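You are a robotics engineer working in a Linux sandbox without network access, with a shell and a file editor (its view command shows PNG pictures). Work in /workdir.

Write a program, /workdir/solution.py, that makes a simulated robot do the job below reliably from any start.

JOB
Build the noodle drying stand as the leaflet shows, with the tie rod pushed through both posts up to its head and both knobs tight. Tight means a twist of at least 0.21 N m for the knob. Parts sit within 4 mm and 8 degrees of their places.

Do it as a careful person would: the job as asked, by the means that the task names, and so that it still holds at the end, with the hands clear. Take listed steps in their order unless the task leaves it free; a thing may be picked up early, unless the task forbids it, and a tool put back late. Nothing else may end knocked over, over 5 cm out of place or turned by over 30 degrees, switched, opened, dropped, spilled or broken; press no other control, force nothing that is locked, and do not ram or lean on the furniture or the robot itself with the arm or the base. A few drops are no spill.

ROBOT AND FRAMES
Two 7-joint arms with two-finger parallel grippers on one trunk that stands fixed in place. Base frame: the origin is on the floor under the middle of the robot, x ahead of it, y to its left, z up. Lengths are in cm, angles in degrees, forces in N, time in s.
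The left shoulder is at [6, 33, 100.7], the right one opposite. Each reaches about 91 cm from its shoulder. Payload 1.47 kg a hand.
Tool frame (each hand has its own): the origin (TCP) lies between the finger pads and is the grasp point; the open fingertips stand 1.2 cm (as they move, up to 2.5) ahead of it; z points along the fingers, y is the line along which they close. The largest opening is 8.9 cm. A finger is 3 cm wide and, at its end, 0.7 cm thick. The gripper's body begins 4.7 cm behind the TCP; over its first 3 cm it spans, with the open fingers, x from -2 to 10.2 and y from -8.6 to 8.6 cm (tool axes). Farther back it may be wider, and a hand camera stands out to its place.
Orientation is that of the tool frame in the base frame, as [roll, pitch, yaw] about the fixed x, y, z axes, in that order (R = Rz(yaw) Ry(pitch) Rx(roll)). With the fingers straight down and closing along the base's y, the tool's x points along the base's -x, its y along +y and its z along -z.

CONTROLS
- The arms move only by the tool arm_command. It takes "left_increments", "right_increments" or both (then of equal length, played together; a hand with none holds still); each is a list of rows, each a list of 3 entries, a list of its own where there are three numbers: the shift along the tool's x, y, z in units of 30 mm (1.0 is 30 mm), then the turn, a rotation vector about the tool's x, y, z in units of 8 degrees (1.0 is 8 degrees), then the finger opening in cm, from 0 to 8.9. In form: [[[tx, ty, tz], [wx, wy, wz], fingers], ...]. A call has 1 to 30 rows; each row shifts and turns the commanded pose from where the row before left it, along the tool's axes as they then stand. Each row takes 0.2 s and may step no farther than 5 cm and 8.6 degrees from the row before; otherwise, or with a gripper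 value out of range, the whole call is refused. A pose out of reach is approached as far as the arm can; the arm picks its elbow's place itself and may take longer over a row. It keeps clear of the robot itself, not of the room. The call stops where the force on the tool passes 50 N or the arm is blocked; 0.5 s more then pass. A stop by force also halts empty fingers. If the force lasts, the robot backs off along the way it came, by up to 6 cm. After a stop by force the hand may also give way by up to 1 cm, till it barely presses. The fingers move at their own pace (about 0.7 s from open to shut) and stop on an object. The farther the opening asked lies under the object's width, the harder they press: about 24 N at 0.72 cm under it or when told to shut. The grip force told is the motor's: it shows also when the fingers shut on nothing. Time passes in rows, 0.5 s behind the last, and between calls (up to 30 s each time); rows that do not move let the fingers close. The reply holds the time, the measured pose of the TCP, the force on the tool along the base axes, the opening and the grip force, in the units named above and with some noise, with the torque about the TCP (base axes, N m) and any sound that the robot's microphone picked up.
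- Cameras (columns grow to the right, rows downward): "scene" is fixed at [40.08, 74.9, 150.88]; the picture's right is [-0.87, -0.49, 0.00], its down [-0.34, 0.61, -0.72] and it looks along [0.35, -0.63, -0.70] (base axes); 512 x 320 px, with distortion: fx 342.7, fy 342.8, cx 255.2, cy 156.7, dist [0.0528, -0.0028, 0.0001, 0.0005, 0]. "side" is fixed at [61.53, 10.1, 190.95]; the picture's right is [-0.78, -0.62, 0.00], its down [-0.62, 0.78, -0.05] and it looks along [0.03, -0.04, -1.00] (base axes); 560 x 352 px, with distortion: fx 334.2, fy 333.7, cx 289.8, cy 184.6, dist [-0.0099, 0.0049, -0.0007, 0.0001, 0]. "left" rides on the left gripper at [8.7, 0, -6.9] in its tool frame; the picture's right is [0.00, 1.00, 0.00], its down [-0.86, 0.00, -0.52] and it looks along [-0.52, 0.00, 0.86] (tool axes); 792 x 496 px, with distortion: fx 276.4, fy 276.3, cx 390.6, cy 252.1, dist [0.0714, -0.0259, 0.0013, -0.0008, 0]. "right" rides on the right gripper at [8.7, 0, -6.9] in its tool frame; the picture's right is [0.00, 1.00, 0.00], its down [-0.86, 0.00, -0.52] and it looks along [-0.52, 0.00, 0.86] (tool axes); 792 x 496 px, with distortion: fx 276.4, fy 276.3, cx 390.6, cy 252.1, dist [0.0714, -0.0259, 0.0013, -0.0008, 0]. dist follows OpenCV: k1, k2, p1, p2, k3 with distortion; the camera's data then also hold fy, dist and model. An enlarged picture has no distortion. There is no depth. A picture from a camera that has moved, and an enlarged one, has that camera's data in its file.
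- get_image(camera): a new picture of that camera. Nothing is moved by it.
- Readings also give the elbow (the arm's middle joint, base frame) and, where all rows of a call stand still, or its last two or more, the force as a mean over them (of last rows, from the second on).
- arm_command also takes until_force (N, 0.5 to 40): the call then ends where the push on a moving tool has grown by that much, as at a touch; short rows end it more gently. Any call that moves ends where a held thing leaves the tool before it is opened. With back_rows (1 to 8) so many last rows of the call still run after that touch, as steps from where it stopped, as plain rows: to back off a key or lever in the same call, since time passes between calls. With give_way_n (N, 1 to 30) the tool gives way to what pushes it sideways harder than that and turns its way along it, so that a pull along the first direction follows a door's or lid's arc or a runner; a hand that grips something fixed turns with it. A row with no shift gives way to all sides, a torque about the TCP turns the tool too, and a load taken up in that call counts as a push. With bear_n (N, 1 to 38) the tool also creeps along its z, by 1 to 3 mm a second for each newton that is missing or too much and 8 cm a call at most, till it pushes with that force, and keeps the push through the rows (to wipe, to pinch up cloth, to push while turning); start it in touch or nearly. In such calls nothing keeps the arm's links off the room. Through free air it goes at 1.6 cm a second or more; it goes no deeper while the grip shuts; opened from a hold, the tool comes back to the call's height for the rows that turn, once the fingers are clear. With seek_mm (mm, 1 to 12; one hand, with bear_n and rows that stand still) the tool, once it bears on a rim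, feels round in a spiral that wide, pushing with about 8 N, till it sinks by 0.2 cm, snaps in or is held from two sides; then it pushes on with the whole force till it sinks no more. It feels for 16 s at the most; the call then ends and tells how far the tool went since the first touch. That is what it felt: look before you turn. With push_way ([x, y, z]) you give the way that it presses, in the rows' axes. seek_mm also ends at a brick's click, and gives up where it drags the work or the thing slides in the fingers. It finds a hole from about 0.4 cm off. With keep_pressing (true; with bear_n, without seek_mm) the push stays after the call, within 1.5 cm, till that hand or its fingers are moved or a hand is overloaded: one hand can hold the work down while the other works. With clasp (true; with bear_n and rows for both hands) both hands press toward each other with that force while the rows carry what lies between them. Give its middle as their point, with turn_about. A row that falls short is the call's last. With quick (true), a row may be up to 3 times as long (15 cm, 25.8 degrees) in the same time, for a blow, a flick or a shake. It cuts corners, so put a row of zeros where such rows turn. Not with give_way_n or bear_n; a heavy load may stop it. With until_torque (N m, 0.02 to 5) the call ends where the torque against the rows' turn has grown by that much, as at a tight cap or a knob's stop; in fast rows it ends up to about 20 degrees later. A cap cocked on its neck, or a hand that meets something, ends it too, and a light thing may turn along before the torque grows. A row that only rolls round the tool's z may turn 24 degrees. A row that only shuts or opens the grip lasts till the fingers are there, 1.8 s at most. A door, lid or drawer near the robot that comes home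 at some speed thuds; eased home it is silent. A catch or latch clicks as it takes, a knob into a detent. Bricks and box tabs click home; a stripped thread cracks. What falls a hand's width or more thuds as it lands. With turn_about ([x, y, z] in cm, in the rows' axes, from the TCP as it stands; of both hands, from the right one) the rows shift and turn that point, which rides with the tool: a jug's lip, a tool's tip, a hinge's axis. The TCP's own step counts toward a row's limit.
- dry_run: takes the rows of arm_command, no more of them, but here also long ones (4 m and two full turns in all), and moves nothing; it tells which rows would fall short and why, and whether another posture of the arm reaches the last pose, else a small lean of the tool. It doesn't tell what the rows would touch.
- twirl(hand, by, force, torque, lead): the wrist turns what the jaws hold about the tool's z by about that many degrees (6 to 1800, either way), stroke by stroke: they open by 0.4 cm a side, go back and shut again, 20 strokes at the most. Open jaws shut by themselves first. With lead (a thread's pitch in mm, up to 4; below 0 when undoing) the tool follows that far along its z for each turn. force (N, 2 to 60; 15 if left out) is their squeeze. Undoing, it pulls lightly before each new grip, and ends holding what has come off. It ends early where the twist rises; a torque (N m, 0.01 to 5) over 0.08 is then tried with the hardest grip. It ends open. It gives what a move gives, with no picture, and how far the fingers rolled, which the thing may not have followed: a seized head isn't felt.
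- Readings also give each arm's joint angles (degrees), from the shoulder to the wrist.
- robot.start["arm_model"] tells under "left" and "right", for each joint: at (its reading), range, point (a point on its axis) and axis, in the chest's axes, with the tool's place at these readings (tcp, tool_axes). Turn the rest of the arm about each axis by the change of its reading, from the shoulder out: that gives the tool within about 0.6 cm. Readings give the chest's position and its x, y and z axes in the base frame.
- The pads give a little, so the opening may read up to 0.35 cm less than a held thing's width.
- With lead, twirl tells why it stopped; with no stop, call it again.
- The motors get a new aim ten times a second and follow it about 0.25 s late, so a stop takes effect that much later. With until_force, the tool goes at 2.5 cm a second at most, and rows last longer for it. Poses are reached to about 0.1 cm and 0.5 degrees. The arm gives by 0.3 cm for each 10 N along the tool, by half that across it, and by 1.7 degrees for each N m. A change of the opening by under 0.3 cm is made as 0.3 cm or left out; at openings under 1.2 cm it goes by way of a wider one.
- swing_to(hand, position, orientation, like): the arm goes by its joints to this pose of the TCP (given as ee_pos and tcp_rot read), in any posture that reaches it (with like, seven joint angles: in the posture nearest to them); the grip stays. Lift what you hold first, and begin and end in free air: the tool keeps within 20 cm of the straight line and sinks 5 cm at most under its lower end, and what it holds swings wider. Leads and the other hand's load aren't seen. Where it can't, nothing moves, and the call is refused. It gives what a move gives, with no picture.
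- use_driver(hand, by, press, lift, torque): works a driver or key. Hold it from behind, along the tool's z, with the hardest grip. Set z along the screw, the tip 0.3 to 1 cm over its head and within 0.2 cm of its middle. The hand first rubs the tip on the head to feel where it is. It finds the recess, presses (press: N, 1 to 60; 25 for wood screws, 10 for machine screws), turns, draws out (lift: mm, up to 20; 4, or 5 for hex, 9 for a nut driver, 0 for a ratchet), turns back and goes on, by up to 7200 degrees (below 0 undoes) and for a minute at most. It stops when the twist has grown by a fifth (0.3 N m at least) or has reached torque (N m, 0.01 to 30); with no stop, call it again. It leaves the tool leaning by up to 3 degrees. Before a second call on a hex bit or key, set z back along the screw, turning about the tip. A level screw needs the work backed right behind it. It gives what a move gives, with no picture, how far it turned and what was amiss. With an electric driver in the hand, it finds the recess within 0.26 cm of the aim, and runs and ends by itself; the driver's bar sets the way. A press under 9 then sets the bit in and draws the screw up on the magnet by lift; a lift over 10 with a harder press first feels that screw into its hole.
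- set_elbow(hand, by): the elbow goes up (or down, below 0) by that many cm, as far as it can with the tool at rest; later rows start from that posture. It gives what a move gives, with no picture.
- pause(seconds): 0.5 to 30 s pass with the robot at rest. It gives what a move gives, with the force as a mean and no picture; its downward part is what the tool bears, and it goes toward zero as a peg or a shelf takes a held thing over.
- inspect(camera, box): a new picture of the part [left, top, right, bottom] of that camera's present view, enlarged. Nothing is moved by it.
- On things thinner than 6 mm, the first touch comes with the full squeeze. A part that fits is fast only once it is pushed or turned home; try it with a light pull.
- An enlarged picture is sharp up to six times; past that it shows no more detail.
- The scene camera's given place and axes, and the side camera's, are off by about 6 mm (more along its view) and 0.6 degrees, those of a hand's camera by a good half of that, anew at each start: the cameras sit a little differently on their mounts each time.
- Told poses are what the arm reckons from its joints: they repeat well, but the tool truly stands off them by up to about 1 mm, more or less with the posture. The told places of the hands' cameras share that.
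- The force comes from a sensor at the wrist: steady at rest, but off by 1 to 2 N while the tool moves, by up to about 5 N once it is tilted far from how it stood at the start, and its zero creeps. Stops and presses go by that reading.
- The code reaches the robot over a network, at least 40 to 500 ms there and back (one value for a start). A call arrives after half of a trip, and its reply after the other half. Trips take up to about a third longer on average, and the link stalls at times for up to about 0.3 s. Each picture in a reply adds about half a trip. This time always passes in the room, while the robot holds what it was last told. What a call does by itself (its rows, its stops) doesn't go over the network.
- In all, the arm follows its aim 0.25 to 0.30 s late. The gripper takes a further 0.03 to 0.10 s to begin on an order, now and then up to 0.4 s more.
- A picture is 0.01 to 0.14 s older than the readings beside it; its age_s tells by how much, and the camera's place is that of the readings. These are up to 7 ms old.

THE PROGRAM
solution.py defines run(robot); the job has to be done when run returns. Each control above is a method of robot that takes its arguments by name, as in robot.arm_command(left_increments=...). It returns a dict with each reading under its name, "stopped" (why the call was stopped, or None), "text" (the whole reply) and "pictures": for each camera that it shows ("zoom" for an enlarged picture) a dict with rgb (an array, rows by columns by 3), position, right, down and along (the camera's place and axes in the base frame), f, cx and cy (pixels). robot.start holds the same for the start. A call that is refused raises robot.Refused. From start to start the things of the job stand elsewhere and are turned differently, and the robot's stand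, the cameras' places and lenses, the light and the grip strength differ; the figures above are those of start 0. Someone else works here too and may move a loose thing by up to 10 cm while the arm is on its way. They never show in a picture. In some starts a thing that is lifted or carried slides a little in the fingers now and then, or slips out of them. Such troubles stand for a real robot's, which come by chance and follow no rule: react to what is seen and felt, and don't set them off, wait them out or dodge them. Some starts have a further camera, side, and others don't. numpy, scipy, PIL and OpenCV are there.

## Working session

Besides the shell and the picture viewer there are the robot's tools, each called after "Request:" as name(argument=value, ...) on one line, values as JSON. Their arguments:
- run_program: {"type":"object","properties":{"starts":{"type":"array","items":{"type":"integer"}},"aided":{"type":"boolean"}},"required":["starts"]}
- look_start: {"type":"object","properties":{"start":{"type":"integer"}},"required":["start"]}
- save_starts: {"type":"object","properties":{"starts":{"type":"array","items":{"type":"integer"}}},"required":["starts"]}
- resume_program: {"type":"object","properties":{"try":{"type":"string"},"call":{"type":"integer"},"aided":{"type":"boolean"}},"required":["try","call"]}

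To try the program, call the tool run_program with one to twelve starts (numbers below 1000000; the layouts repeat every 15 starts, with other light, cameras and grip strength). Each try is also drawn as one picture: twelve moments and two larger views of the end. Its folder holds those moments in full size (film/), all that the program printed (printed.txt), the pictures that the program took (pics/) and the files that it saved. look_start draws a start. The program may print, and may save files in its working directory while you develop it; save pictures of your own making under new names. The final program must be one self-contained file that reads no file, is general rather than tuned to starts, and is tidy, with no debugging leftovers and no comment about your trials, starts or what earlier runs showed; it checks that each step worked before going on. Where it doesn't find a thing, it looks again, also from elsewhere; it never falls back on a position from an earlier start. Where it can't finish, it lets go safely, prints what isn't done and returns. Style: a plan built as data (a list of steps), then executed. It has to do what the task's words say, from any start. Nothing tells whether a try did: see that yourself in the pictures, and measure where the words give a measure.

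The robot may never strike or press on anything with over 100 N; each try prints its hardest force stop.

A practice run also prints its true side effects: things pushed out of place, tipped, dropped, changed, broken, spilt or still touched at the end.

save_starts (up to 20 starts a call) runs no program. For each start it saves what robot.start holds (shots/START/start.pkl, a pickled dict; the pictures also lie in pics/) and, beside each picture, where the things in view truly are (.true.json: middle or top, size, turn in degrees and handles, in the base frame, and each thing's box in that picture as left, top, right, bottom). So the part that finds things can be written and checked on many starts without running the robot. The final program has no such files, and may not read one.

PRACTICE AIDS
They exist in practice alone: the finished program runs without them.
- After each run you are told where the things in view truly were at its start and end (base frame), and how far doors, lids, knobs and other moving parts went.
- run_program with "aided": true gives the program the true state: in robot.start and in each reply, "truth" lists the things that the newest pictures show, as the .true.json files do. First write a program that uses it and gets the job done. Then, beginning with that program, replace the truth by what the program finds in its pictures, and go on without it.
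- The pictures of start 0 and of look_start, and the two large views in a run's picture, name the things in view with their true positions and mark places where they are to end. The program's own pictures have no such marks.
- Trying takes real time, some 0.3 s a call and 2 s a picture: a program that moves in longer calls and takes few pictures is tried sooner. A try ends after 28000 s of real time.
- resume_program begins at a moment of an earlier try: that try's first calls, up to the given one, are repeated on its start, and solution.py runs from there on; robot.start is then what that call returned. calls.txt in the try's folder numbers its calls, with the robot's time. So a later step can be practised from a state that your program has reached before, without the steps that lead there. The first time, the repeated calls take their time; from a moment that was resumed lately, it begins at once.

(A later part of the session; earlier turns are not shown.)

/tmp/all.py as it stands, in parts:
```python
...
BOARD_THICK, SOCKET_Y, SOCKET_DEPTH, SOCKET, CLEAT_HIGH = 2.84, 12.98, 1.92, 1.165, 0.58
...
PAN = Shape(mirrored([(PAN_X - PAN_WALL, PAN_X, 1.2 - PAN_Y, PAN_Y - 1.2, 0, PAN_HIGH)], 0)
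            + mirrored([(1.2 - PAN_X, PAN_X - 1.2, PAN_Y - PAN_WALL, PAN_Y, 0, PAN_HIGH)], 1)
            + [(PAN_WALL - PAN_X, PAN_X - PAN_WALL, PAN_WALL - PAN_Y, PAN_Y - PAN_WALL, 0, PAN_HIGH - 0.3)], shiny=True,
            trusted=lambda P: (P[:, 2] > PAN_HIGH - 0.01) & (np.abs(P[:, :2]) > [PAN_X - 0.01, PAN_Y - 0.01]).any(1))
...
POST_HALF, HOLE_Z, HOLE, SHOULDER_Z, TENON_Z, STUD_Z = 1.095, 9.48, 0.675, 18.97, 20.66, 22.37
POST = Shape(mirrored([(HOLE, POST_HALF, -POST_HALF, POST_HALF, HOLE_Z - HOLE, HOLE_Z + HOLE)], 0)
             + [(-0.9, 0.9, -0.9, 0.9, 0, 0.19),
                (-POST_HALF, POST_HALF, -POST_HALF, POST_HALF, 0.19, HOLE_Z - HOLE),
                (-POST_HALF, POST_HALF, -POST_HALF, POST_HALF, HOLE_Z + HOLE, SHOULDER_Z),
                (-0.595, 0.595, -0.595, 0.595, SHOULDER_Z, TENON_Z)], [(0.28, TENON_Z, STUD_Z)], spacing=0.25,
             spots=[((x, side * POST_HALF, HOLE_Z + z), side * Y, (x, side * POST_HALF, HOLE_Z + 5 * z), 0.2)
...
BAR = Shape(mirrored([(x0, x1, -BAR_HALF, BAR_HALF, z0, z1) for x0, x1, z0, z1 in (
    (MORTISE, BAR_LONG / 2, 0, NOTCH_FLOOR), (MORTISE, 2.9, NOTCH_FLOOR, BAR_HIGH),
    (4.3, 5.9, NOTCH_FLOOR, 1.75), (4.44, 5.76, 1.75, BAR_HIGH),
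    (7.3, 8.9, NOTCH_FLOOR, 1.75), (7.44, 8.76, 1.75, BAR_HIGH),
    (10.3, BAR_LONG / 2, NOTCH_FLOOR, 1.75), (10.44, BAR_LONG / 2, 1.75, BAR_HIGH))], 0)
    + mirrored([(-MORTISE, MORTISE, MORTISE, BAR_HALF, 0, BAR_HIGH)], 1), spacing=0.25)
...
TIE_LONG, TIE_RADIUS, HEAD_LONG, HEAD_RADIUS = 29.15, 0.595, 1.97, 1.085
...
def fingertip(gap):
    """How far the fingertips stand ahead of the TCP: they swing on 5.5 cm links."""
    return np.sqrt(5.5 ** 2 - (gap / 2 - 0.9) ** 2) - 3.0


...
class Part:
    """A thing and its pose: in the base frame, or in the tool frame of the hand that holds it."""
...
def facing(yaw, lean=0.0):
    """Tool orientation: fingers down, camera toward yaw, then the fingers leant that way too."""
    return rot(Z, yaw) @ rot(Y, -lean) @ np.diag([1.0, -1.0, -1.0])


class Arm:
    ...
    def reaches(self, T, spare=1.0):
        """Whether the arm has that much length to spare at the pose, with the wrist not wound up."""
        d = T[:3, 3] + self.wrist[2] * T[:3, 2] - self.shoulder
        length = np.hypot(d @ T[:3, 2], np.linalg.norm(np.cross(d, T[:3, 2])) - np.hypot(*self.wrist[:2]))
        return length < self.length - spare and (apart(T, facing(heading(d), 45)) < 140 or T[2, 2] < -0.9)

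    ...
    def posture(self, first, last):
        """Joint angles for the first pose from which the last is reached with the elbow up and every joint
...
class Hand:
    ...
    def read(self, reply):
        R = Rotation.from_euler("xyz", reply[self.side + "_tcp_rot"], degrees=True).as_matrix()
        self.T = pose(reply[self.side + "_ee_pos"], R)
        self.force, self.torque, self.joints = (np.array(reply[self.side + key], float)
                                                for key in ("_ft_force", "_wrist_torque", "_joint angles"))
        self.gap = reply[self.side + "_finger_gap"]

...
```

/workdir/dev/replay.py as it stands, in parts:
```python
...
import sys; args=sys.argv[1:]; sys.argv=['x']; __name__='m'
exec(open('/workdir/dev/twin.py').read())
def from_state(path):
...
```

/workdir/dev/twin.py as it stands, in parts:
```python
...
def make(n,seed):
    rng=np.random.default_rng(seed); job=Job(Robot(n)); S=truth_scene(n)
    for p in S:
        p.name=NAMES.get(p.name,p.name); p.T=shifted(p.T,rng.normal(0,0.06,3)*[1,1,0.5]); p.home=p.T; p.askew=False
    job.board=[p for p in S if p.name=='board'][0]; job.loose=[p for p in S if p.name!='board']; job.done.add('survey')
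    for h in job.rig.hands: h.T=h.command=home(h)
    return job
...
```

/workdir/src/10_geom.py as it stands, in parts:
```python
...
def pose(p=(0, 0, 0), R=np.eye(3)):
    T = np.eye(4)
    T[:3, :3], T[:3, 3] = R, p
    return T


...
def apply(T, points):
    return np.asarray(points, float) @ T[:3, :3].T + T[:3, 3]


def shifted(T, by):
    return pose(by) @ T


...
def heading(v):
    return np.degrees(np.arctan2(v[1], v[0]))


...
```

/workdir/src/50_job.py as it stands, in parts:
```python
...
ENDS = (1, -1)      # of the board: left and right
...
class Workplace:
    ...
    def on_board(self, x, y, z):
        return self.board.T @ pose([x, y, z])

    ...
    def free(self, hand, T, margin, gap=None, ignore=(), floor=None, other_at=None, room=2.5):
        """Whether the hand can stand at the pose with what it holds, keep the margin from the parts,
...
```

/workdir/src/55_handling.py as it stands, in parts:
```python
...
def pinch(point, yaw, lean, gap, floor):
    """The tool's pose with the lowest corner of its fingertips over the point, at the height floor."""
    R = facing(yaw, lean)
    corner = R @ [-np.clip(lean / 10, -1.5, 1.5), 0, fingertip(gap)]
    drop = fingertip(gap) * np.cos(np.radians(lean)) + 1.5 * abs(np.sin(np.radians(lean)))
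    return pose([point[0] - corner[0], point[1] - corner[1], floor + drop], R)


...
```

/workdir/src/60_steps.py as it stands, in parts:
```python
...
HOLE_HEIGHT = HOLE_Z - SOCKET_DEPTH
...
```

```bash
cd /workdir && cat src/65_knobs.py src/90_plan.py; sed -n 1,60p src/55_handling.py
```

```text
# ---------------------------------------------------------------- the knobs

STROKE, PITCH, THREAD_LONG, KNOB_OPENING, TIGHT = 110, 0.1, 0.6, 4.1, 0.21


def knob_grasp(T, yaw, lean=20):
    """The tool's pose round a knob at T. It leans, since upright it would be out of the arm's reach."""
    corner = T[:3, 3] - np.interp(lean, [20, 35, 50, 60], [1.4, 0.5, 0, 0.25]) * rot(Z, yaw) @ X
    return pinch(corner, yaw, lean, 2 * KNOB_RADIUS, T[2, 3] + 0.4)


def stroke_yaw(job, end):
    """The tool's yaw at the beginning of a stroke."""
    return heading(job.on_board(0, end * SOCKET_Y, 0)[:3, 3] - job.hand_at(end).arm.shoulder) + STROKE / 2


def arc(T, axis, degrees, step=8.0):
    """Poses from T on round the vertical line through the point axis."""
    return [about(axis, rot(Z, turn)) @ T for turn in np.linspace(0, degrees, int(abs(degrees) / step) + 2)[1:]]


def watch_knob(job, end):
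    hand, top = job.hand_at(end), job.built["bar", end].T @ pose(BAR_HIGH * Z)
    busy = [hand.T, *arc(hand.T, top[:3, 3], -STROKE / 2, 30),
            *arc(knob_grasp(top, stroke_yaw(job, end)), top[:3, 3], -STROKE, 30)]
    job.watch(job.other(hand), top[:3, 3], -end * 120, 20, busy, 28)


def knob_height(job, end, views):
    """Measures how far the knob stands over its bar."""
    knob, top = job.built["knob", end], job.built["bar", end].T @ pose(BAR_HIGH * Z)
    knob.T = shifted(top, 0.3 * Z)
    job.measure(knob, views, lambda T: doubt([0.06, 0.06, 0.4], 0.1), [pose(rise * Z) for rise in (-0.3, 0.3, 1.0)])
    note("knob on bar", untwist(inv(top) @ knob.T))
    return (knob.T - top)[2, 3]


def grip_knob(hand):
    hand.grip(0)
    if abs(hand.gap - 2 * KNOB_RADIUS) > 0.4:
        raise Trouble("the fingers did not close on the knob")


def draw_upright(job, end, turn=0.0):
    """The hand that grips a knob draws its post upright and turns it by that angle."""
    hand, knob = job.hand_at(end), job.built["knob", end]
    lean = (job.on_board(0, end * SOCKET_Y, 0) - knob.T)[:3, 3] * [1, 1, 0]
    knob.T = shifted(knob.T, lean)
    hand.go(about(knob.T[:3, 3], rot(Z, turn)) @ shifted(hand.command, lean), step=0.3, turn=1, within=0.12)


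def stroke(job, end, turn=STROKE, **options):
    """The fingers shut on the knob, turn it clockwise, open and come back; tells whether it resisted."""
    hand, knob = job.hand_at(end), job.built["knob", end]
    start, axis, lowest = hand.command, knob.T[:3, 3], apply(job.built["bar", end].T, BAR_HIGH * Z)[2]
    grip_knob(hand)
    stopped = hand.play(hand.rows(arc(start, axis, -turn), 1, 8.5), until_torque=0.2, **options)
    knob.T = pose([axis[0], axis[1], max(axis[2] - PITCH * turn / 360, lowest)])
    hand.opening = KNOB_OPENING
    back = arc(hand.command, axis, apart(start, hand.command))[:-1] + [knob_grasp(knob.T, stroke_yaw(job, end))]
    if hand.play(hand.still() + hand.rows(back, 1, 8.5)):
        raise Trouble("the open fingers met something beside the knob")
    return bool(stopped)


def wring(job, end):
    """Turns the knob on in small steps, until it is well tight; returns the greatest twist that it bore."""
    hand, twists = job.hand_at(end), []
    idle = hand.torque[2]
    grip_knob(hand)
    for goal in arc(hand.command, job.built["knob", end].T[:3, 3], -60, 2.5):
        hand.go(goal, turn=1.3)
        twists.append(hand.torque[2])
        if twists[-1] - idle > 1.7 * TIGHT:
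            break
    hand.grip(KNOB_OPENING)
    note("twists", np.array(twists) - idle, hand.torque[2] - idle)
    return max(twists) - max(idle, hand.torque[2])


def start_knob(job, end):
    """A knob is set on the post's stud and given its first turn under a light press."""
    hand, bar = job.hand_at(end), job.built["bar", end]

    def grasps(knob):
        """The plainest first; those from the underside only serve to turn a knob over."""
        ways = sorted(itertools.product((20, 35, 50, 60), range(-180, 180, 20)), key=lambda w: w[0] + abs(w[1]) / 2)
        ahead = knob.T[:3, 3] - hand.arm.shoulder if abs(knob.T[2, 2]) > 0.7 else -Z
        return [(T @ knob_grasp(np.eye(4), heading(ahead @ T[:3, :3]) - end * turn, lean), 2 * KNOB_RADIUS)
                for T in KINDS["knob"].twins(knob.T)[:2] for lean, turn in ways]

    seats = [pose([0, end * SOCKET_Y, SHOULDER_Z + BAR_HIGH - SOCKET_DEPTH]) @ turn for turn in turns(Z, 5)]
    transfer = job.plan("knob", [hand], end, grasps, seats, lambda hand: facing(stroke_yaw(job, end), 20), 0.55)
    knob = transfer.part
    job.pick(transfer)

    def above(height):
        return pose(apply(bar.T, (BAR_HIGH + THREAD_LONG + height) * Z), (job.board.T @ transfer.seat)[:3, :3])

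    job.move(hand, above(3.5) @ inv(knob.T))
    watch_knob(job, end)
    job.look(hand, [end])
    job.lower(hand, above, 1.6, 3, [end])
    knob.key = "knob", end
    job.unload(hand)
    for turn in (STROKE / 2, STROKE, STROKE):
        stroke(job, end, turn, bear_n=3, push_way=(-hand.T[2, :3]).tolist())
    hand.go(shifted(hand.T, 3.5 * Z), step=2)


def tighten_knob(job, end):
    """With its post drawn upright, the knob is run down in quick strokes and tightened in a slow one."""
    hand, knob = job.hand_at(end), job.built["knob", end]
    hand.opening = KNOB_OPENING
    job.travel(hand, shifted(knob_grasp(knob.T, stroke_yaw(job, end)), 3.5 * Z))
    watch_knob(job, end)
    knob_height(job, end, job.look(hand, [end]))
    hand.go(knob_grasp(knob.T, stroke_yaw(job, end)), step=1)
    grip_knob(hand)
    draw_upright(job, end)
    if not any(stroke(job, end) for _ in range(24)):
        raise Trouble("the knob turns without getting tight")
    if wring(job, end) < 1.2 * TIGHT:
        raise Trouble("the knob cannot be made tight")
    hand.go(shifted(hand.T, 3.5 * Z), step=2)
    if knob_height(job, end, job.look(hand, [end])) > 0.25:
        raise Trouble("the knob is stuck above its bar")
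    job.withdraw()


def bar_error(job, end):
    return untwist(inv(job.on_board(0, end * SOCKET_Y, 0)) @ job.built["bar", end].T)


def true_up(job):
    """The tie rod's friction can hold the posts leaning; both hands set them upright and the bars square."""
    def grasp(end):
        return knob_grasp(job.built["knob", end].T, stroke_yaw(job, end) - STROKE / 2)

    for end in ENDS:
        job.hand_at(end).opening = KNOB_OPENING
        job.travel(job.hand_at(end), shifted(grasp(end), 3.5 * Z))
    for tolerance in (0.1, 0.15, 0.2, 0.3):
        job.look(job.left, ENDS)
        errors = [bar_error(job, end) for end in ENDS]
        if all(np.hypot(*error[:2]) < tolerance and abs(error[5]) < 10 * tolerance for error in errors):
            return job.withdraw()
        for end in ENDS:
            job.hand_at(end).go(grasp(end), step=1)
            grip_knob(job.hand_at(end))
        for end, error in zip(ENDS, errors):
            draw_upright(job, end, np.clip(-error[5], -3, 3))
        for hand in job.rig.hands:
            hand.grip(KNOB_OPENING)
        for hand in job.rig.hands:
            hand.go(shifted(hand.T, 3.5 * Z), step=2)
    raise Trouble("the posts do not stay upright")


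# ---------------------------------------------------------------- the drying rods

def lay_rod(job, notch):
    """A drying rod is taken at its middle and laid into the notches that far ahead of the posts."""
    height = SHOULDER_Z - SOCKET_DEPTH + NOTCH_FLOOR + ROD_RADIUS
    seats = [pose([notch, 0, height], rot(X, way)) @ turn for way in (90, -90) for turn in turns(Z, 5)]
    transfer = job.plan("rod", job.rig.hands, -1,
                        lambda rod: astride(rod, (0, -2, 2), (50, 45, 35, 20), (0, 20, -20)), seats,
                        lambda hand: rot(Y, -np.clip(8 + 2.5 * notch, 0, 30)) @ facing(-90 * hand.sign, 50), 0.35)
    hand, rod = transfer.hand, transfer.part
    job.post_watcher(transfer, [0, -hand.sign * 9, height], 180, 52, 28)
    job.pick(transfer)

    def above(lift):
        """The rod's pose over the notches as they truly stand, in the middle of the board."""
        seat, bars = job.board.T @ transfer.seat, [job.built["bar", end].T for end in ENDS]
        a, b = (apply(T, [notch * np.sign(T[0, 0]), 0, NOTCH_FLOOR + ROD_RADIUS + lift]) for T in bars)
        way = unit(b - a) * np.sign((b - a) @ seat[:3, 2])
        return pose(a + way * (way @ (seat[:3, 3] - a)), turn_onto(seat[:3, 2], way) @ seat[:3, :3])

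    job.look(job.other(hand), ENDS)
    job.move(hand, above(4) @ inv(rod.T))
    job.lower(hand, above, 1.8, 2, [-hand.sign])
    job.let_go(transfer, ("rod", notch), -5 * unit(hand.T[:3, 2] * [1, 0, 1]))
    job.confirm(rod, job.look(hand))


def inspect_stand(job):
    """A last look from above: every rod has to lie in its notches, and both posts have to stand upright."""
    steps, views = set(job.done), job.take_another_look()
    for end in ENDS:
        job.measure_bar(end, views)
        if np.hypot(*bar_error(job, end)[:2]) > 0.35:
            job.done.discard("upright")
    if steps - job.done:
        raise Trouble("something has moved since it was placed")


# ---------------------------------------------------------------- the plan

ATTEMPTS = 5

# Each step: what it is for, the key under which it counts as done, and the function with its arguments.
PLAN = [("look over the table", "survey", Job.survey),
        ("flour pan", "pan", set_pan),
        ("left post", ("post", 1), stand_post, 1),
        ("right post", ("post", -1), stand_post, -1),
        ("tie rod through the right post", "tie rod", enter_tie_rod),
        ("tie rod through the left post", "threaded", thread_tie_rod),
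        ("tie rod up to its head", "tied", seat_tie_rod),
        ("left bar", ("bar", 1), fit_bar, 1),
        ("right bar", ("bar", -1), fit_bar, -1),
        ("left knob on its stud", ("knob", 1), start_knob, 1),
        ("left knob tight", ("tight", 1), tighten_knob, 1),
        ("right knob on its stud", ("knob", -1), start_knob, -1),
        ("right knob tight", ("tight", -1), tighten_knob, -1),
        ("posts upright", "upright", true_up),
        ("tie rod still up to its head", "still tied", seat_tie_rod),
        # In this order the rods keep the stand in balance, and the fingers have room beside each.
        *[(f"drying rod at {notch:+} cm", ("rod", notch), lay_rod, notch)
          for notch in (-3.6, 9.6, -6.6, 6.6, -9.6, 3.6)],
        ("last look, hands clear", "clear", inspect_stand)]


def run(robot):
    carry_out(Job(robot))


def carry_out(job):
    failures, troubled = collections.Counter(), False
    while pending := [step for step in PLAN if step[1] not in job.done]:
        name, key, action, *arguments = pending[0]
        try:
            if troubled:
                job.clear_away()
                if "survey" in job.done:
                    job.take_another_look()
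                troubled = False
                continue
            note("step", job, name)
            action(job, *arguments)
            job.done.add(key)
        except Trouble as trouble:
            print(f"{name}: {trouble}")
            note("trouble", trouble)
            failures[key] += 1
            job.setbacks += 1
            troubled = True
            if failures[key] == ATTEMPTS:
                with contextlib.suppress(Trouble):
                    job.clear_away()
                print("Not done:", ", ".join(step[0] for step in pending))
                return
    print("The stand is built.")

# ---------------------------------------------------------------- handling parts

# How far a part that was just let go may be from its seat, along the board's axes.
SLACK = {"pan": (0.35, 0.35, 0.3), "post": (0.3, 0.3, 0.4), "bar": (1.4, 1.4, 0.3), "rod": (0.7, 0.3, 0.6)}


def pinch(point, yaw, lean, gap, floor):
    """The tool's pose with the lowest corner of its fingertips over the point, at the height floor."""
    R = facing(yaw, lean)
    corner = R @ [-np.clip(lean / 10, -1.5, 1.5), 0, fingertip(gap)]
    drop = fingertip(gap) * np.cos(np.radians(lean)) + 1.5 * abs(np.sin(np.radians(lean)))
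    return pose([point[0] - corner[0], point[1] - corner[1], floor + drop], R)


def astride(part, stations, leans, rolls=(0,), depths=(0.72, 0.4)):
    """Grasps of a long part from above, as tool poses with the part's width between the fingers.

    stations are distances from the part's middle. The fingers lean along the part, roll about a round one,
    and reach that deep past its axis.
    """
    kind = KINDS[part.name]
    spine = part.T @ kind.spine
    if part.shape.rod:
        spine = spine @ pose(R=rot(X, heading([spine[2, 2], -spine[2, 1]])))
    else:
        upward = {roll: (spine[:3, :3] @ rot(X, roll))[2, 2] for roll in range(0, 360, 90)}
        rolls = [roll for roll in upward if upward[roll] > max(upward.values()) - 0.4]
    for station, roll, lean, way, depth in itertools.product(stations, rolls, leans, (0, 180), depths):
        width = kind.breadth(roll)
        yield spine @ pose(station * X, rot(X, roll)) @ pinch([0, 0], way, lean, width, -depth), width


def way_out(T):
    """The direction nearest to straight up in which open fingers can leave a part."""
    return unit(Z - T[2, 1] * T[:3, 1] - 0.01 * T[:3, 2])


def turns(axis, step):
    return [pose(R=rot(axis, angle)) for angle in range(0, 360, step)]


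class Transfer:
    """How a part is to be handled: by which hand, with the tool at which pose in the part's frame,
    and to which pose on the board."""

    def __init__(self, hand, part, grasp, seat, width, play):
        self.hand, self.part, self.grasp, self.seat = hand, part, grasp, seat
        self.width, self.opening = width, width + 2 * play


class Job(Workplace):
    """Picks parts up, brings them to their places, lets them go and checks them."""

    def __init__(self, robot):
        super().__init__(robot)
        self.done, self.failed_grasps = set(), []

    # -- taking
```

```bash
cd /workdir && cat src/20_models.py src/40_motion.py; cat dev/twin.py
```

```text
# ---------------------------------------------------------------- the kit

class Shape:
    """A solid made of boxes (x0, x1, y0, y1, z0, z1) and of cylinders (radius, z0, z1) round z.

    trusted tells which edge points are matched to pictures. A rod's first cylinder is its shaft. spots are dark
    places that tell which way round it lies: the point, its normal, a lighter point, and their least log contrast.
    """

    def __init__(self, boxes=(), cylinders=(), spacing=0.3, shiny=False, trusted=None, rod=False, spots=()):
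        b = np.array(boxes, float).reshape(-1, 3, 2)
        self.low, self.high = b.min(2), b.max(2)
        self.cylinders, self.spacing, self.shiny, self.trusted = list(cylinders), spacing, shiny, trusted
        self.rod, self.spots = rod, [np.array(column) for column in zip(*spots)]
        self.bounds = np.vstack([self.low, self.high] + [[(-r, -r, z0), (r, r, z1)] for r, z0, z1 in cylinders])
        self.creases = self._creases()
        self.points = np.vstack([self.creases[:, :3]] + [
            [[radius * x, radius * y, z] for z in self._steps(z0, z1) for x, y in ((1, 0), (0, 1), (-1, 0), (0, -1))]
            for radius, z0, z1 in self.cylinders])

    def contains(self, P, grow=0.0):
        inside = ((P > self.bounds.min(0) - grow) & (P < self.bounds.max(0) + grow)).all(1)
        if inside.any():
            P = P[inside]
            found = ((P[:, None] > self.low - grow) & (P[:, None] < self.high + grow)).all(2).any(1)
            for radius, z0, z1 in self.cylinders:
                found |= (np.hypot(P[:, 0], P[:, 1]) < radius + grow) & (P[:, 2] > z0 - grow) & (P[:, 2] < z1 + grow)
            inside[inside] = found
        return inside

    def _steps(self, a, b):
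        n = max(1, int(abs(b - a) / self.spacing))
        return a + (b - a) * (np.arange(n) + 0.5) / n

    def _creases(self):
        """Rows of point, tangent, the two faces' normals, and 1 for an outer edge or 0 for an inner."""
        rows, axes = [np.zeros((0, 13))], np.eye(3)
        for low, high in zip(self.low, self.high):
            for k, si, sj in np.ndindex(3, 2, 2):
                i, j = (k + 1) % 3, (k + 2) % 3
                along = self._steps(low[k], high[k])
                P = np.zeros((len(along), 3))
                P[:, k], P[:, i], P[:, j] = along, (low, high)[si][i], (low, high)[sj][j]
                a, b = axes[i] * (2 * si - 1), axes[j] * (2 * sj - 1)
                on_a, on_b, across = (self.contains(P + 0.005 * d) for d in (a - b, b - a, a + b))
                for keep, n1, n2, outer in ((~on_a & ~on_b & ~across, a, b, 1),
                                            (on_b & across & ~on_a, a, -b, 0),
                                            (on_a & across & ~on_b, -a, b, 0)):
                    rows.append(np.c_[P[keep], np.tile(np.r_[axes[k], n1, n2, outer], (keep.sum(), 1))])
        for radius, z0, z1 in self.cylinders:
            t = self._steps(0, 2 * np.pi * radius) / radius
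            out, one = np.c_[np.cos(t), np.sin(t), 0 * t], np.ones((len(t), 1))
            for z, face in ((z0, -Z), (z1, Z)):
                if not any(r > radius and a - 0.01 < z < b + 0.01 for r, a, b in self.cylinders):
                    rows.append(np.c_[out * radius + z * Z, np.cross(Z, out), out, one * face, one])
        return np.vstack(rows)

    def outline(self, eye):
        """Points and tangents of the edges that face the eye, and each one's outward direction
        (zero where the edge is no silhouette)."""
        c = self.creases
        sight = eye - c[:, :3]
        sight /= np.linalg.norm(sight, axis=1, keepdims=True)
        facing = np.sort(np.c_[(sight * c[:, 6:9]).sum(1), (sight * c[:, 9:12]).sum(1)], axis=1)
        outer = c[:, 12] > 0
        rim = outer & (facing[:, 0] <= 0) & (facing[:, 1] > 0)
        keep = (rim | (facing[:, 0] > np.where(outer, 0.2, 0.0))) & (not self.rod)
        rows = [np.c_[c[:, :6], (c[:, 6:9] + c[:, 9:12]) * rim[:, None]][keep]]
        distance = np.hypot(eye[0], eye[1])
        for radius, z0, z1 in self.cylinders:
            for side in (-1, 1) if distance > 1.5 * radius else ():
                t = np.arctan2(eye[1], eye[0]) + side * np.arccos(radius / distance)
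                out, z = np.array([np.cos(t), np.sin(t), 0]), self._steps(z0, z1)
                rows.append(np.c_[out * radius + z[:, None] * Z, np.tile(np.r_[Z, out], (len(z), 1))])
        rows = np.vstack(rows)
        if self.trusted:
            rows = rows[self.trusted(rows[:, :3]) & rows[:, 6:].any(1)]
        return rows[:, :3], rows[:, 3:6], rows[:, 6:]

    def hides(self, eye, P, grow):
        """Whether the solid, grown by that much, lies between the eye and each point."""
        d = P - eye
        d[np.abs(d) < 1e-9] = 1e-9
        t0, t1 = (self.low - grow - eye) / d[:, None], (self.high + grow - eye) / d[:, None]
        enter, leave = np.minimum(t0, t1).max(2), np.maximum(t0, t1).min(2)
        hidden = (np.maximum(enter, 0) < np.minimum(leave, 1)).any(1)
        for radius, z0, z1 in self.cylinders:
            a, b = (d[:, :2] ** 2).sum(1), d[:, :2] @ eye[:2]
            root = np.sqrt(np.maximum(b * b - a * (eye[:2] @ eye[:2] - (radius + grow) ** 2), 0))
            ends = np.sort(np.c_[z0 - grow - eye[2], z1 + grow - eye[2]] / d[:, 2:], axis=1)
            hidden |= (np.maximum((-b - root) / a, ends[:, 0]).clip(0)
                       < np.minimum((-b + root) / a, ends[:, 1]).clip(None, 1))
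        return hidden


def mirrored(boxes, axis):
    """The boxes and their mirror images across the plane normal to that axis."""
    sign = np.ones(6)
    sign[2 * axis:2 * axis + 2] = -1
    return list(boxes) + [tuple(sign * b) for b in boxes]


# Board: origin in the middle of its top, y along it.
BOARD_THICK, SOCKET_Y, SOCKET_DEPTH, SOCKET, CLEAT_HIGH = 2.84, 12.98, 1.92, 1.165, 0.58
BOARD = Shape(mirrored([(SOCKET, 7.48, -15.98, 15.98, -2.7, 0), (5.18, 5.73, -2.98, 2.98, 0, CLEAT_HIGH)], 0)
              + mirrored([(-SOCKET, SOCKET, SOCKET_Y + SOCKET, 15.98, -2.7, 0),
                          (1.02, 3.98, 9.69, 10.23, 0, CLEAT_HIGH), (-3.98, -1.02, 9.69, 10.23, 0, CLEAT_HIGH)], 1)
              + [(-SOCKET, SOCKET, SOCKET - SOCKET_Y, SOCKET_Y - SOCKET, -2.7, 0)], spacing=0.4)

# Pan: origin under the middle of its floor, y along it. Only the straight parts of its rim are matched.
PAN_X, PAN_Y, PAN_HIGH, PAN_WALL = 5.03, 9.52, 2.15, 0.12
PAN = Shape(mirrored([(PAN_X - PAN_WALL, PAN_X, 1.2 - PAN_Y, PAN_Y - 1.2, 0, PAN_HIGH)], 0)
            + mirrored([(1.2 - PAN_X, PAN_X - 1.2, PAN_Y - PAN_WALL, PAN_Y, 0, PAN_HIGH)], 1)
            + [(PAN_WALL - PAN_X, PAN_X - PAN_WALL, PAN_WALL - PAN_Y, PAN_Y - PAN_WALL, 0, PAN_HIGH - 0.3)], shiny=True,
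            trusted=lambda P: (P[:, 2] > PAN_HIGH - 0.01) & (np.abs(P[:, :2]) > [PAN_X - 0.01, PAN_Y - 0.01]).any(1))

# Post: origin in the middle of its foot, z toward the stud, y along the cross hole.
POST_HALF, HOLE_Z, HOLE, SHOULDER_Z, TENON_Z, STUD_Z = 1.095, 9.48, 0.675, 18.97, 20.66, 22.37
POST = Shape(mirrored([(HOLE, POST_HALF, -POST_HALF, POST_HALF, HOLE_Z - HOLE, HOLE_Z + HOLE)], 0)
             + [(-0.9, 0.9, -0.9, 0.9, 0, 0.19),
                (-POST_HALF, POST_HALF, -POST_HALF, POST_HALF, 0.19, HOLE_Z - HOLE),
                (-POST_HALF, POST_HALF, -POST_HALF, POST_HALF, HOLE_Z + HOLE, SHOULDER_Z),
                (-0.595, 0.595, -0.595, 0.595, SHOULDER_Z, TENON_Z)], [(0.28, TENON_Z, STUD_Z)], spacing=0.25,
             spots=[((x, side * POST_HALF, HOLE_Z + z), side * Y, (x, side * POST_HALF, HOLE_Z + 5 * z), 0.2)
                    for side in (-1, 1) for x in (-0.3, 0.3) for z in (-0.3, 0.3)])

# Notched bar: origin in the middle of its underside, x along it.
BAR_LONG, BAR_HALF, BAR_HIGH, NOTCH_FLOOR, MORTISE, NOTCHES = 22.76, 1.195, 1.98, 0.98, 0.64, (3.6, 6.6, 9.6)
BAR = Shape(mirrored([(x0, x1, -BAR_HALF, BAR_HALF, z0, z1) for x0, x1, z0, z1 in (
    (MORTISE, BAR_LONG / 2, 0, NOTCH_FLOOR), (MORTISE, 2.9, NOTCH_FLOOR, BAR_HIGH),
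    (4.3, 5.9, NOTCH_FLOOR, 1.75), (4.44, 5.76, 1.75, BAR_HIGH),
    (7.3, 8.9, NOTCH_FLOOR, 1.75), (7.44, 8.76, 1.75, BAR_HIGH),
    (10.3, BAR_LONG / 2, NOTCH_FLOOR, 1.75), (10.44, BAR_LONG / 2, 1.75, BAR_HIGH))], 0)
    + mirrored([(-MORTISE, MORTISE, MORTISE, BAR_HALF, 0, BAR_HIGH)], 1), spacing=0.25)

# Tie rod: origin under its head, z toward the tip.
TIE_LONG, TIE_RADIUS, HEAD_LONG, HEAD_RADIUS = 29.15, 0.595, 1.97, 1.085
TIE = Shape(cylinders=[(TIE_RADIUS, 0, TIE_LONG - 0.25), (0.42, TIE_LONG - 0.25, TIE_LONG),
                       (HEAD_RADIUS, -HEAD_LONG, 0)], spacing=0.25, shiny=True, rod=True,
            spots=[(HEAD_RADIUS * out - HEAD_LONG / 2 * Z, out, TIE_RADIUS * out + 3 * Z, 0.5)
                   for out in (X, Y, -X, -Y)])
HEAD = Shape(cylinders=[(HEAD_RADIUS, -HEAD_LONG, 0)], spacing=0.15, shiny=True)

# Knob: origin in the middle of its underside.
KNOB_HIGH, KNOB_RADIUS, NECK_HIGH = 2.2, 1.48, 0.8
KNOB = Shape(cylinders=[(1.03, 0, NECK_HIGH), (KNOB_RADIUS, NECK_HIGH, 1.97), (1.27, 1.97, KNOB_HIGH)], spacing=0.15)

# Drying rod, without its rounded ends: origin in its middle, z along it.
ROD_LONG, ROD_RADIUS = 31.74, 0.597
ROD = Shape(cylinders=[(ROD_RADIUS, -ROD_LONG / 2, ROD_LONG / 2)], spacing=0.25, rod=True)


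def fingertip(gap):
    """How far the fingertips stand ahead of the TCP: they swing on 5.5 cm links."""
    return np.sqrt(5.5 ** 2 - (gap / 2 - 0.9) ** 2) - 3.0


@functools.lru_cache(None)
def gripper(gap):
    """Boxes round the fingers, their links, the gripper's body and the wrist, in the tool frame."""
    tip, y = fingertip(gap), gap / 2
    return Shape(mirrored([(-1.5, 1.5, y, y + 0.7, tip - 2, tip), (-1.5, 1.5, y, y + 1.3, -6, tip - 0.9),
                           (-1.6, 1.6, y, y + 2.2, -6, tip - 4.2), (-1.2, 1.2, y, y + 3.5, -6, tip - 5.2),
                           (-1.2, 1.2, y, y + 4.8, -9.3, tip - 6.2)], 1)
                 + [(-2.6, 2.6, -5, 5, -8, -4.7), (-3.7, 3.7, -5.1, 5.1, -16.5, -8),
                    (-5.9, -3, -2.5, 2.5, -12.8, -8.2), (-4.3, 4.3, -5.3, 5.3, -29, -16.5)], spacing=1.0)


CAMERA = Shape([(7, 10.7, -1.4, 1.4, -10.5, -6.6), (3.5, 8, -0.7, 0.7, -13.6, -9)], spacing=1.0)
EYE = np.array([8.7, 0, -6.9])


def touch(a, T_a, b, T_b, margin):
    """Whether two shapes at these poses come nearer to each other than the margin."""
    T = inv(T_a) @ T_b
    return a.contains(apply(T, b.points), margin).any() or b.contains(apply(inv(T), a.points), margin).any()


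class Part:
    """A thing and its pose: in the base frame, or in the tool frame of the hand that holds it."""

    def __init__(self, name, shape, T):
        self.name, self.shape, self.T = name, shape, T
        self.askew = True               # unless it was seen to lie flat, or in its holder
        self.hand = self.gap = None     # while it is held
        self.key = self.seat = None     # once it has a place in the stand

    def pose_in(self, view):
        return view.tools[self.hand.side] @ self.T if self.hand else self.T


# ---------------------------------------------------------------- the arms

PLAIN_POSTURE, JOINT_EASE = np.array([0, 10, 0, 100, 0, 45, 0]), np.array([350, 240, 120, 200, 180, 140, 180])


def facing(yaw, lean=0.0):
    """Tool orientation: fingers down, camera toward yaw, then the fingers leant that way too."""
    return rot(Z, yaw) @ rot(Y, -lean) @ np.diag([1.0, -1.0, -1.0])


class Arm:
    """An arm's joints and lengths."""

    def __init__(self, model, chest):
        self.points, self.axes, self.zero = np.add(model["point"], chest), model["axis"], np.array(model["at"])
        self.tool = pose(np.add(model["tcp"], chest), np.transpose(model["tool_axes"]))
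        self.low, self.high = np.transpose(model["range"]) + [[22], [-22]]
        self.low[5] = -45       # bent back farther, the camera would meet the forearm
        self.shoulder, elbow, wrist = self.points[[0, 3, 4]]
        self.length = np.linalg.norm(elbow - self.shoulder) + np.linalg.norm(wrist - elbow)
        self.wrist = apply(inv(self.tool), wrist)

    def reaches(self, T, spare=1.0):
        """Whether the arm has that much length to spare at the pose, with the wrist not wound up."""
        d = T[:3, 3] + self.wrist[2] * T[:3, 2] - self.shoulder
        length = np.hypot(d @ T[:3, 2], np.linalg.norm(np.cross(d, T[:3, 2])) - np.hypot(*self.wrist[:2]))
        return length < self.length - spare and (apart(T, facing(heading(d), 45)) < 140 or T[2, 2] < -0.9)

    def tool_at(self, joints):
        T = np.eye(4)
        for point, axis, turn in zip(self.points, self.axes, joints - self.zero):
            T = T @ about(point, rot(axis, turn))
        return T @ self.tool

    def posture(self, first, last):
        """Joint angles for the first pose from which the last is reached with the elbow up and every joint
        far from its ends; and whether both poses can be had that way."""
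        def solve(goal, seed):
            def misfit(joints):
                return np.r_[untwist(inv(goal) @ self.tool_at(joints)), (joints - PLAIN_POSTURE) / JOINT_EASE]
            return least_squares(misfit, seed, bounds=(self.low, self.high), ftol=1e-3, x_scale=30)

        turn = -np.sign(self.shoulder[1]) * heading(last[:3, 3] - self.shoulder)
        ends = [solve(last, [turn, 20, 0, 100, roll, 50, -roll]) for roll in (0, 110, -110)]
        start, end = min(((solve(first, end.x), end) for end in ends), key=lambda pair: pair[0].cost + pair[1].cost)
        return start.x, np.abs(np.r_[start.fun[:6], end.fun[:6]]).max() < 0.2


class Hand:
    """One arm with its gripper and camera."""

    def __init__(self, rig, side):
        self.rig, self.side, self.sign = rig, side, 1 if side == "left" else -1
        self.mount, self.opening, self.load, self.trail = Mount(), 8.9, None, []
        self.arm = Arm(rig.robot.start["arm_model"][side], rig.robot.start["chest position"])

    def read(self, reply):
        R = Rotation.from_euler("xyz", reply[self.side + "_tcp_rot"], degrees=True).as_matrix()
        self.T = pose(reply[self.side + "_ee_pos"], R)
        self.force, self.torque, self.joints = (np.array(reply[self.side + key], float)
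                                                for key in ("_ft_force", "_wrist_torque", "_joint angles"))
        self.gap = reply[self.side + "_finger_gap"]

    def miss(self, goal):
        return np.linalg.norm(self.T[:3, 3] - goal[:3, 3])

    def rows(self, goals, step, turn):
        rows, here = [], self.command
        for goal in goals:
            shift, spin = goal[:3, 3] - here[:3, 3], rotvec(inv(here) @ goal)
            n = int(max(np.linalg.norm(shift) / step, np.linalg.norm(spin) / turn)) + 1
            rows += [[(shift @ between(here, goal, i / n)[:3, :3] / n / 3).tolist(), (spin / n / 8).tolist(),
                      self.opening] for i in range(n)]
            here = goal
        return rows

    def arrive(self, goal):
        """Reckons the commanded pose: the servo's small errors are averaged, larger ones made up for at once."""
        near = self.miss(goal) < 0.2 and apart(self.T, goal) < 1
        self.command = between(goal, self.T, 0.25) if near else self.T

    def play(self, rows, **options):
        """Runs the rows; returns why they were stopped, if they were."""
        way = [self.command]
        for shift, spin, _ in rows:
            way.append(way[-1] @ twist(np.r_[np.multiply(shift, 3), np.multiply(spin, 8)]))
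        stopped = self.rig.call("arm_command", **{self.side + "_increments": rows}, **options)["stopped"]
        if stopped:
            fine = [between(a, b, share / 8) for a, b in zip(way, way[1:]) for share in range(8)] + way[-1:]
            last = int(np.argmin([self.miss(T) + apart(self.T, T) / 10 for T in fine]))
            way = fine[:last:8] + [fine[last]]
        self.trail += way[1:]
        self.arrive(way[-1])
        if self.load and ("left the tool" in (stopped or "") or self.gap < self.load.gap - 0.25):
            self.trail = []
            raise Slipped(f"the {self.load.name} slipped out of the fingers")
        return stopped

    def go(self, *goals, step=4.0, turn=8.0, within=0.4):
        """Moves straight through the poses; any stop on the way is trouble."""
        for _ in range(3):
            rows = self.rows(goals, step, turn)
            for first in range(0, len(rows), 30):
                stopped = self.play(rows[first:first + 30])
                if stopped:
                    raise Trouble(f"the {self.side} hand was stopped: {stopped}")
            goals = goals[-1:]
            if not within < self.miss(goals[0]) < 3:
                break
        if self.miss(goals[0]) > 1.0:
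            raise Trouble(f"the {self.side} hand could not get to {goals[0][:3, 3].round(1)}")

    def feel(self, goal, force, step=0.25):
        """Moves slowly toward the pose until the push has grown by that force; tells whether it did."""
        step = max(step, self.miss(goal) / 28)
        return bool(self.play(self.rows([goal], step, 2.0), until_force=force))

    def still(self, rows=1):
        return [[[0, 0, 0], [0, 0, 0], self.opening]] * rows

    def grip(self, opening):
        self.opening = float(np.clip(opening, 0, 8.9))
        self.play(self.still())

    def swing(self, goal, next_goal):
        """Goes by the joints to a pose in free air, in a posture that suits the pose to come."""
        like = self.arm.posture(goal, next_goal)[0].tolist()
        try:
            self.rig.call("swing_to", hand=self.side, position=goal[:3, 3].tolist(), like=like,
                          orientation=Rotation.from_matrix(goal[:3, :3]).as_euler("xyz", degrees=True).tolist())
            self.arrive(goal)
        except Trouble:
            self.go(goal)


class Rig:
    """The robot's two hands, kept up to date with every reply."""

    def __init__(self, robot):
        self.robot, self.moved = robot, False
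        self.left, self.right = self.hands = [Hand(self, side) for side in ("left", "right")]
        for hand in self.hands:
            hand.read(robot.start)
            hand.command = hand.T

    def call(self, name, **arguments):
        if self.moved and name == "get_image":
            time.sleep(0.6)     # a picture is older than its readings, so the arms have to be at rest
        self.moved = name != "get_image"
        try:
            reply = getattr(self.robot, name)(**arguments)
        except self.robot.Refused as refusal:
            raise Trouble(f"{name} was refused: {refusal}")
        if "left_ee_pos" in reply:
            for hand in self.hands:
                hand.read(reply)
        return reply

    def view(self, hand, picture):
        return View(picture, hand.mount, {h.side: h.T for h in self.hands}, {h.side: h.gap for h in self.hands})

    def look(self, hand):
        return self.view(hand, self.call("get_image", camera=hand.side)["pictures"][hand.side])
"""Kinematic dry run: planning only, with true poses plus noise."""
import sys,glob,pickle,json,os
for f in sorted(glob.glob('/workdir/src/*.py')): exec(compile(open(f).read(),f,'exec'))
np.set_printoptions(precision=1, suppress=True, linewidth=170)
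src=open('/workdir/dev/off.py').read(); exec(src[src.index('def lying'):src.index('def flat_spread')])
OUT=[]
def note(*t):
    if t and isinstance(t[0],str) and t[0]=='step': OUT.append('== '+t[2])
    if t and isinstance(t[0],str) and t[0]=='trouble':
        import traceback
        OUT.append('!! '+str(t[1])+' '+' < '.join(f'{f.name}:{f.lineno}' for f in traceback.extract_tb(t[1].__traceback__)[::-1][:5]))
class Robot:
    class Refused(Exception): pass
    def __init__(s,n): s.start=pickle.load(open(f'/workdir/shots/{n%15}/start.pkl','rb'))
def _play(self,rows,**o):
    T=self.command
    for shift,spin,_ in rows: T=T@twist(np.r_[np.multiply(shift,3),np.multiply(spin,8)]); self.trail.append(T)
    self.T=self.command=T
    self.gap=self.opening if self.opening>0 else (0 if sys._getframe(2).f_code.co_name in('hold_board','thread_tie_rod') and self.side=='left' or self.gap==0 else getattr(self,'next_width',0))
    if self.opening==0 and self.side=='left' and any(f.name=='hold_board' for f in __import__('traceback').extract_stack()): self.gap=0
    if self.opening==0 and any(f.name=='seat_tie_rod' for f in __import__('traceback').extract_stack()): self.gap=0
    if 'until_torque' in o: return 'stop'
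def _swing(self,goal,nxt):
    q,ok=self.arm.posture(goal,nxt)
    if not ok: OUT.append(f'   uneasy {self.side} {nxt[:3,3]} {q}')
    self.T=self.command=goal
Hand.play=_play; Hand.swing=_swing; Rig.look=lambda s,h:None
_co=Job.close_on
def _close(self,t,out):
    t.hand.next_width=t.width; _co(self,t,out); t.hand.next_width=2*KNOB_RADIUS
    T=t.hand.T; OUT.append(f'   pick {t.hand.side} {t.part.name} at {T[:3,3]} z{T[:3,2]} y{T[:3,1]} play {(t.opening-t.width)/2:.2f}')
Job.close_on=_close
_lg=Job.let_go
def _let(self,t,key,*a):
    T=t.hand.T; q,ok=t.hand.arm.posture(T,T); OUT.append(f'   drop {t.hand.side} at {T[:3,3]} z{T[:3,2]} x{T[:3,0]} {"" if ok else "UNEASY"}'); _lg(self,t,key,*a)
Job.let_go=_let
_feel=Hand.feel
def _f(self,goal,force,step=0.25):
    who=sys._getframe(1).f_code.co_name
    if who=='lower': goal=shifted(goal,0.5*Z)
    if who=='set_down': goal=shifted(goal,0.6*Z)
    if who=='seat_tie_rod' and self.side=='right': goal=shifted(self.T,0.3*Y)
    _feel(self,goal,force,step); return who in('hold_board','seat_tie_rod')
Hand.feel=_f
Workplace.measure=lambda *a,**k:None
Workplace.follow_stand=lambda *a,**k:None
Workplace.take_stock=lambda *a,**k:None
GAPS=itertools.cycle([1.5,0.0])
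def head_gap(job,views):
    tie=job.built['tie rod']; tie.T=tie_rod_at(job,tie.T,TIE_LONG); return next(GAPS)
def spots_seen(*a): return 1
Workplace.still_there=lambda *a:True
def colour_map(views,*a):
    m=np.ones(((AREA[1]-AREA[0])/CELL).round().astype(int),np.float32)
    for p in JOB[0].scene:
        for c in ((apply(p.T,p.shape.points)[:,:2]-AREA[0])/CELL).astype(int): cv2.circle(m,(int(c[1]),int(c[0])),6 if p.name in('rod','pan','board') else 2,0,-1)
        if p.name in('pan','board'): cv2.fillConvexPoly(m,cv2.convexHull(((apply(p.T,p.shape.points)[:,:2]-AREA[0])/CELL).astype(np.int32)[:,::-1].copy()),0)
    return m,None
JOB=[None]
def wring(job,end): return 1
def knob_height(job,end,views):
    job.built['knob',end].T=job.built['bar',end].T@pose(BAR_HIGH*Z); return 0
NAMES={'base board':'board','flour pan':'pan','notched bar':'bar','drying rod':'rod'}
def make(n,seed):
    rng=np.random.default_rng(seed); job=Job(Robot(n)); S=truth_scene(n)
    for p in S:
        p.name=NAMES.get(p.name,p.name); p.T=shifted(p.T,rng.normal(0,0.06,3)*[1,1,0.5]); p.home=p.T; p.askew=False
    job.board=[p for p in S if p.name=='board'][0]; job.loose=[p for p in S if p.name!='board']; job.done.add('survey')
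    for h in job.rig.hands: h.T=h.command=home(h)
    return job
def play(job,verbose=False,tag=''):
    import io
    JOB[0]=job; OUT.clear(); t=time.time()
    with contextlib.redirect_stdout(io.StringIO()): carry_out(job)
    bad=[]
    for i,l in enumerate(OUT):
        if l.startswith('=='): step=l
        if l.startswith('!!') or 'uneasy' in l.lower() or 'play 0.20' in l: bad.append(step+' '+l)
    print(tag,'done' if 'clear' in job.done else 'FAILED','%.0fs'%(time.time()-t))
    print('\n'.join(OUT) if verbose else '\n'.join(dict.fromkeys(bad)),flush=True)
if __name__=='__main__':
    for n in eval(sys.argv[1]): play(make(n,n),len(sys.argv)>2,n)
```

```bash
cd /workdir && cat > dev/t_hold.py <<'EOF'
import sys
src=open('/workdir/dev/twin.py').read(); exec(src[:src.index("if __name__")])
def margin(job,hand,T,ignore):
    best=-1
    for m in (0,0.2,0.4,0.6,0.8,1.0,1.3,1.6,2.0):
        if job.free(hand,T,m,gap=0.01,ignore=ignore,floor=0.5): best=m
        else: break
    return best
for n in (0,1,2,7):
    job=make(n,n); job.loose=[]
    for e in ENDS:
        job.built['post',e]=Part('post',POST,job.on_board(0,e*SOCKET_Y,-SOCKET_DEPTH))
        job.built['bar',e]=Part('bar',BAR,job.on_board(0,e*SOCKET_Y,SHOULDER_Z-SOCKET_DEPTH))
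    job.built['pan']=Part('pan',PAN,job.on_board(0,0,0))
    job.right.gap=0
    job.right.T=job.on_board(0, -SOCKET_Y - POST_HALF - HEAD_LONG , HOLE_HEIGHT + 0.2)@ pose(R=facing(90, 65)) @ pose([-1.5, 0, -fingertip(0)])
    print(n,job.board.T[:3,3],heading(job.board.T[:3,0]))
    for x,y,yaw,lean in [(-5.3,-12.5,-10,68),(-5.3,-12.5,-20,68),(-5.3,-12.5,-30,68),(-5.3,-11.5,-20,68),(-5.3,-11.5,-30,68),(-5.8,-11.5,-25,68),(-5.8,-11,-25,68),(-5.8,-12,-35,68),(-5.8,-12,-35,60)]:
        spot=apply(job.board.T,[x,y,0]); T=pinch(spot,yaw,lean,0,spot[2])
        print('  ',x,y,yaw,lean,[margin(job,job.left,shifted(T,h*Z),[job.board]) for h in (0,1,2,4)],job.left.arm.reaches(T),job.left.arm.posture(T,T)[1])
EOF
python3 dev/t_hold.py
```

```text
0 [70.9  2.5 76.9] 3.0000000000000004
   -5.3 -12.5 -10 68 [1.0, 0.4, -1, -1] True True
   -5.3 -12.5 -20 68 [1.0, 0.4, -1, -1] True True
   -5.3 -12.5 -30 68 [1.0, 0.8, 0.2, 0.2] True True
   -5.3 -11.5 -20 68 [0.6, 0.6, 0.4, 0.4] True True
   -5.3 -11.5 -30 68 [0.6, 0.6, 0.6, 0.8] True False
   -5.8 -11.5 -25 68 [0.8, 0.8, 0.4, 0.6] True True
   -5.8 -11 -25 68 [0.4, 0.6, 0.8, 1.0] True True
   -5.8 -12 -35 68 [1.0, 1.0, 0.6, 0.8] True False
   -5.8 -12 -35 60 [0.8, 0.2, -1, -1] True True
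1 [70.9 -0.9 76.8] 2.0
   -5.3 -12.5 -10 68 [1.0, 0.4, -1, -1] True True
   -5.3 -12.5 -20 68 [1.0, 0.4, -1, -1] True True
   -5.3 -12.5 -30 68 [1.0, 0.8, 0.2, 0] True True
   -5.3 -11.5 -20 68 [0.6, 0.6, 0.4, 0.4] True True
   -5.3 -11.5 -30 68 [0.6, 0.6, 0.6, 0.8] True True
   -5.8 -11.5 -25 68 [0.8, 0.8, 0.4, 0.6] True True
   -5.8 -11 -25 68 [0.4, 0.6, 0.8, 1.0] True True
   -5.8 -12 -35 68 [1.0, 1.0, 0.6, 0.6] True False
   -5.8 -12 -35 60 [0.8, 0.2, -1, -1] True True
2 [70.9 -1.1 76.8] 3.0000000000000004
   -5.3 -12.5 -10 68 [1.0, 0.4, -1, -1] True True
   -5.3 -12.5 -20 68 [1.0, 0.4, -1, -1] True True
   -5.3 -12.5 -30 68 [1.0, 0.8, 0.2, 0.2] True True
   -5.3 -11.5 -20 68 [0.6, 0.6, 0.4, 0.4] True True
   -5.3 -11.5 -30 68 [0.6, 0.6, 0.6, 0.8] True True
   -5.8 -11.5 -25 68 [0.8, 0.8, 0.4, 0.6] True True
   -5.8 -11 -25 68 [0.4, 0.6, 0.8, 1.0] True True
   -5.8 -12 -35 68 [1.0, 1.0, 0.6, 0.8] True True
   -5.8 -12 -35 60 [0.8, 0.2, -1, -1] True True
7 [70.4  2.3 76.8] 5.0
   -5.3 -12.5 -10 68 [1.0, 0.4, -1, -1] True True
   -5.3 -12.5 -20 68 [1.0, 0.4, 0, -1] True True
   -5.3 -12.5 -30 68 [1.0, 0.8, 0.4, 0.4] True True
   -5.3 -11.5 -20 68 [0.6, 0.6, 0.4, 0.4] True True
   -5.3 -11.5 -30 68 [0.6, 0.6, 0.6, 0.8] True False
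   -5.8 -11.5 -25 68 [0.8, 0.8, 0.6, 0.8] True True
   -5.8 -11 -25 68 [0.4, 0.6, 0.8, 1.0] True True
   -5.8 -12 -35 68 [1.0, 1.0, 0.6, 0.8] True False
   -5.8 -12 -35 60 [0.8, 0.4, -1, -1] True True
```

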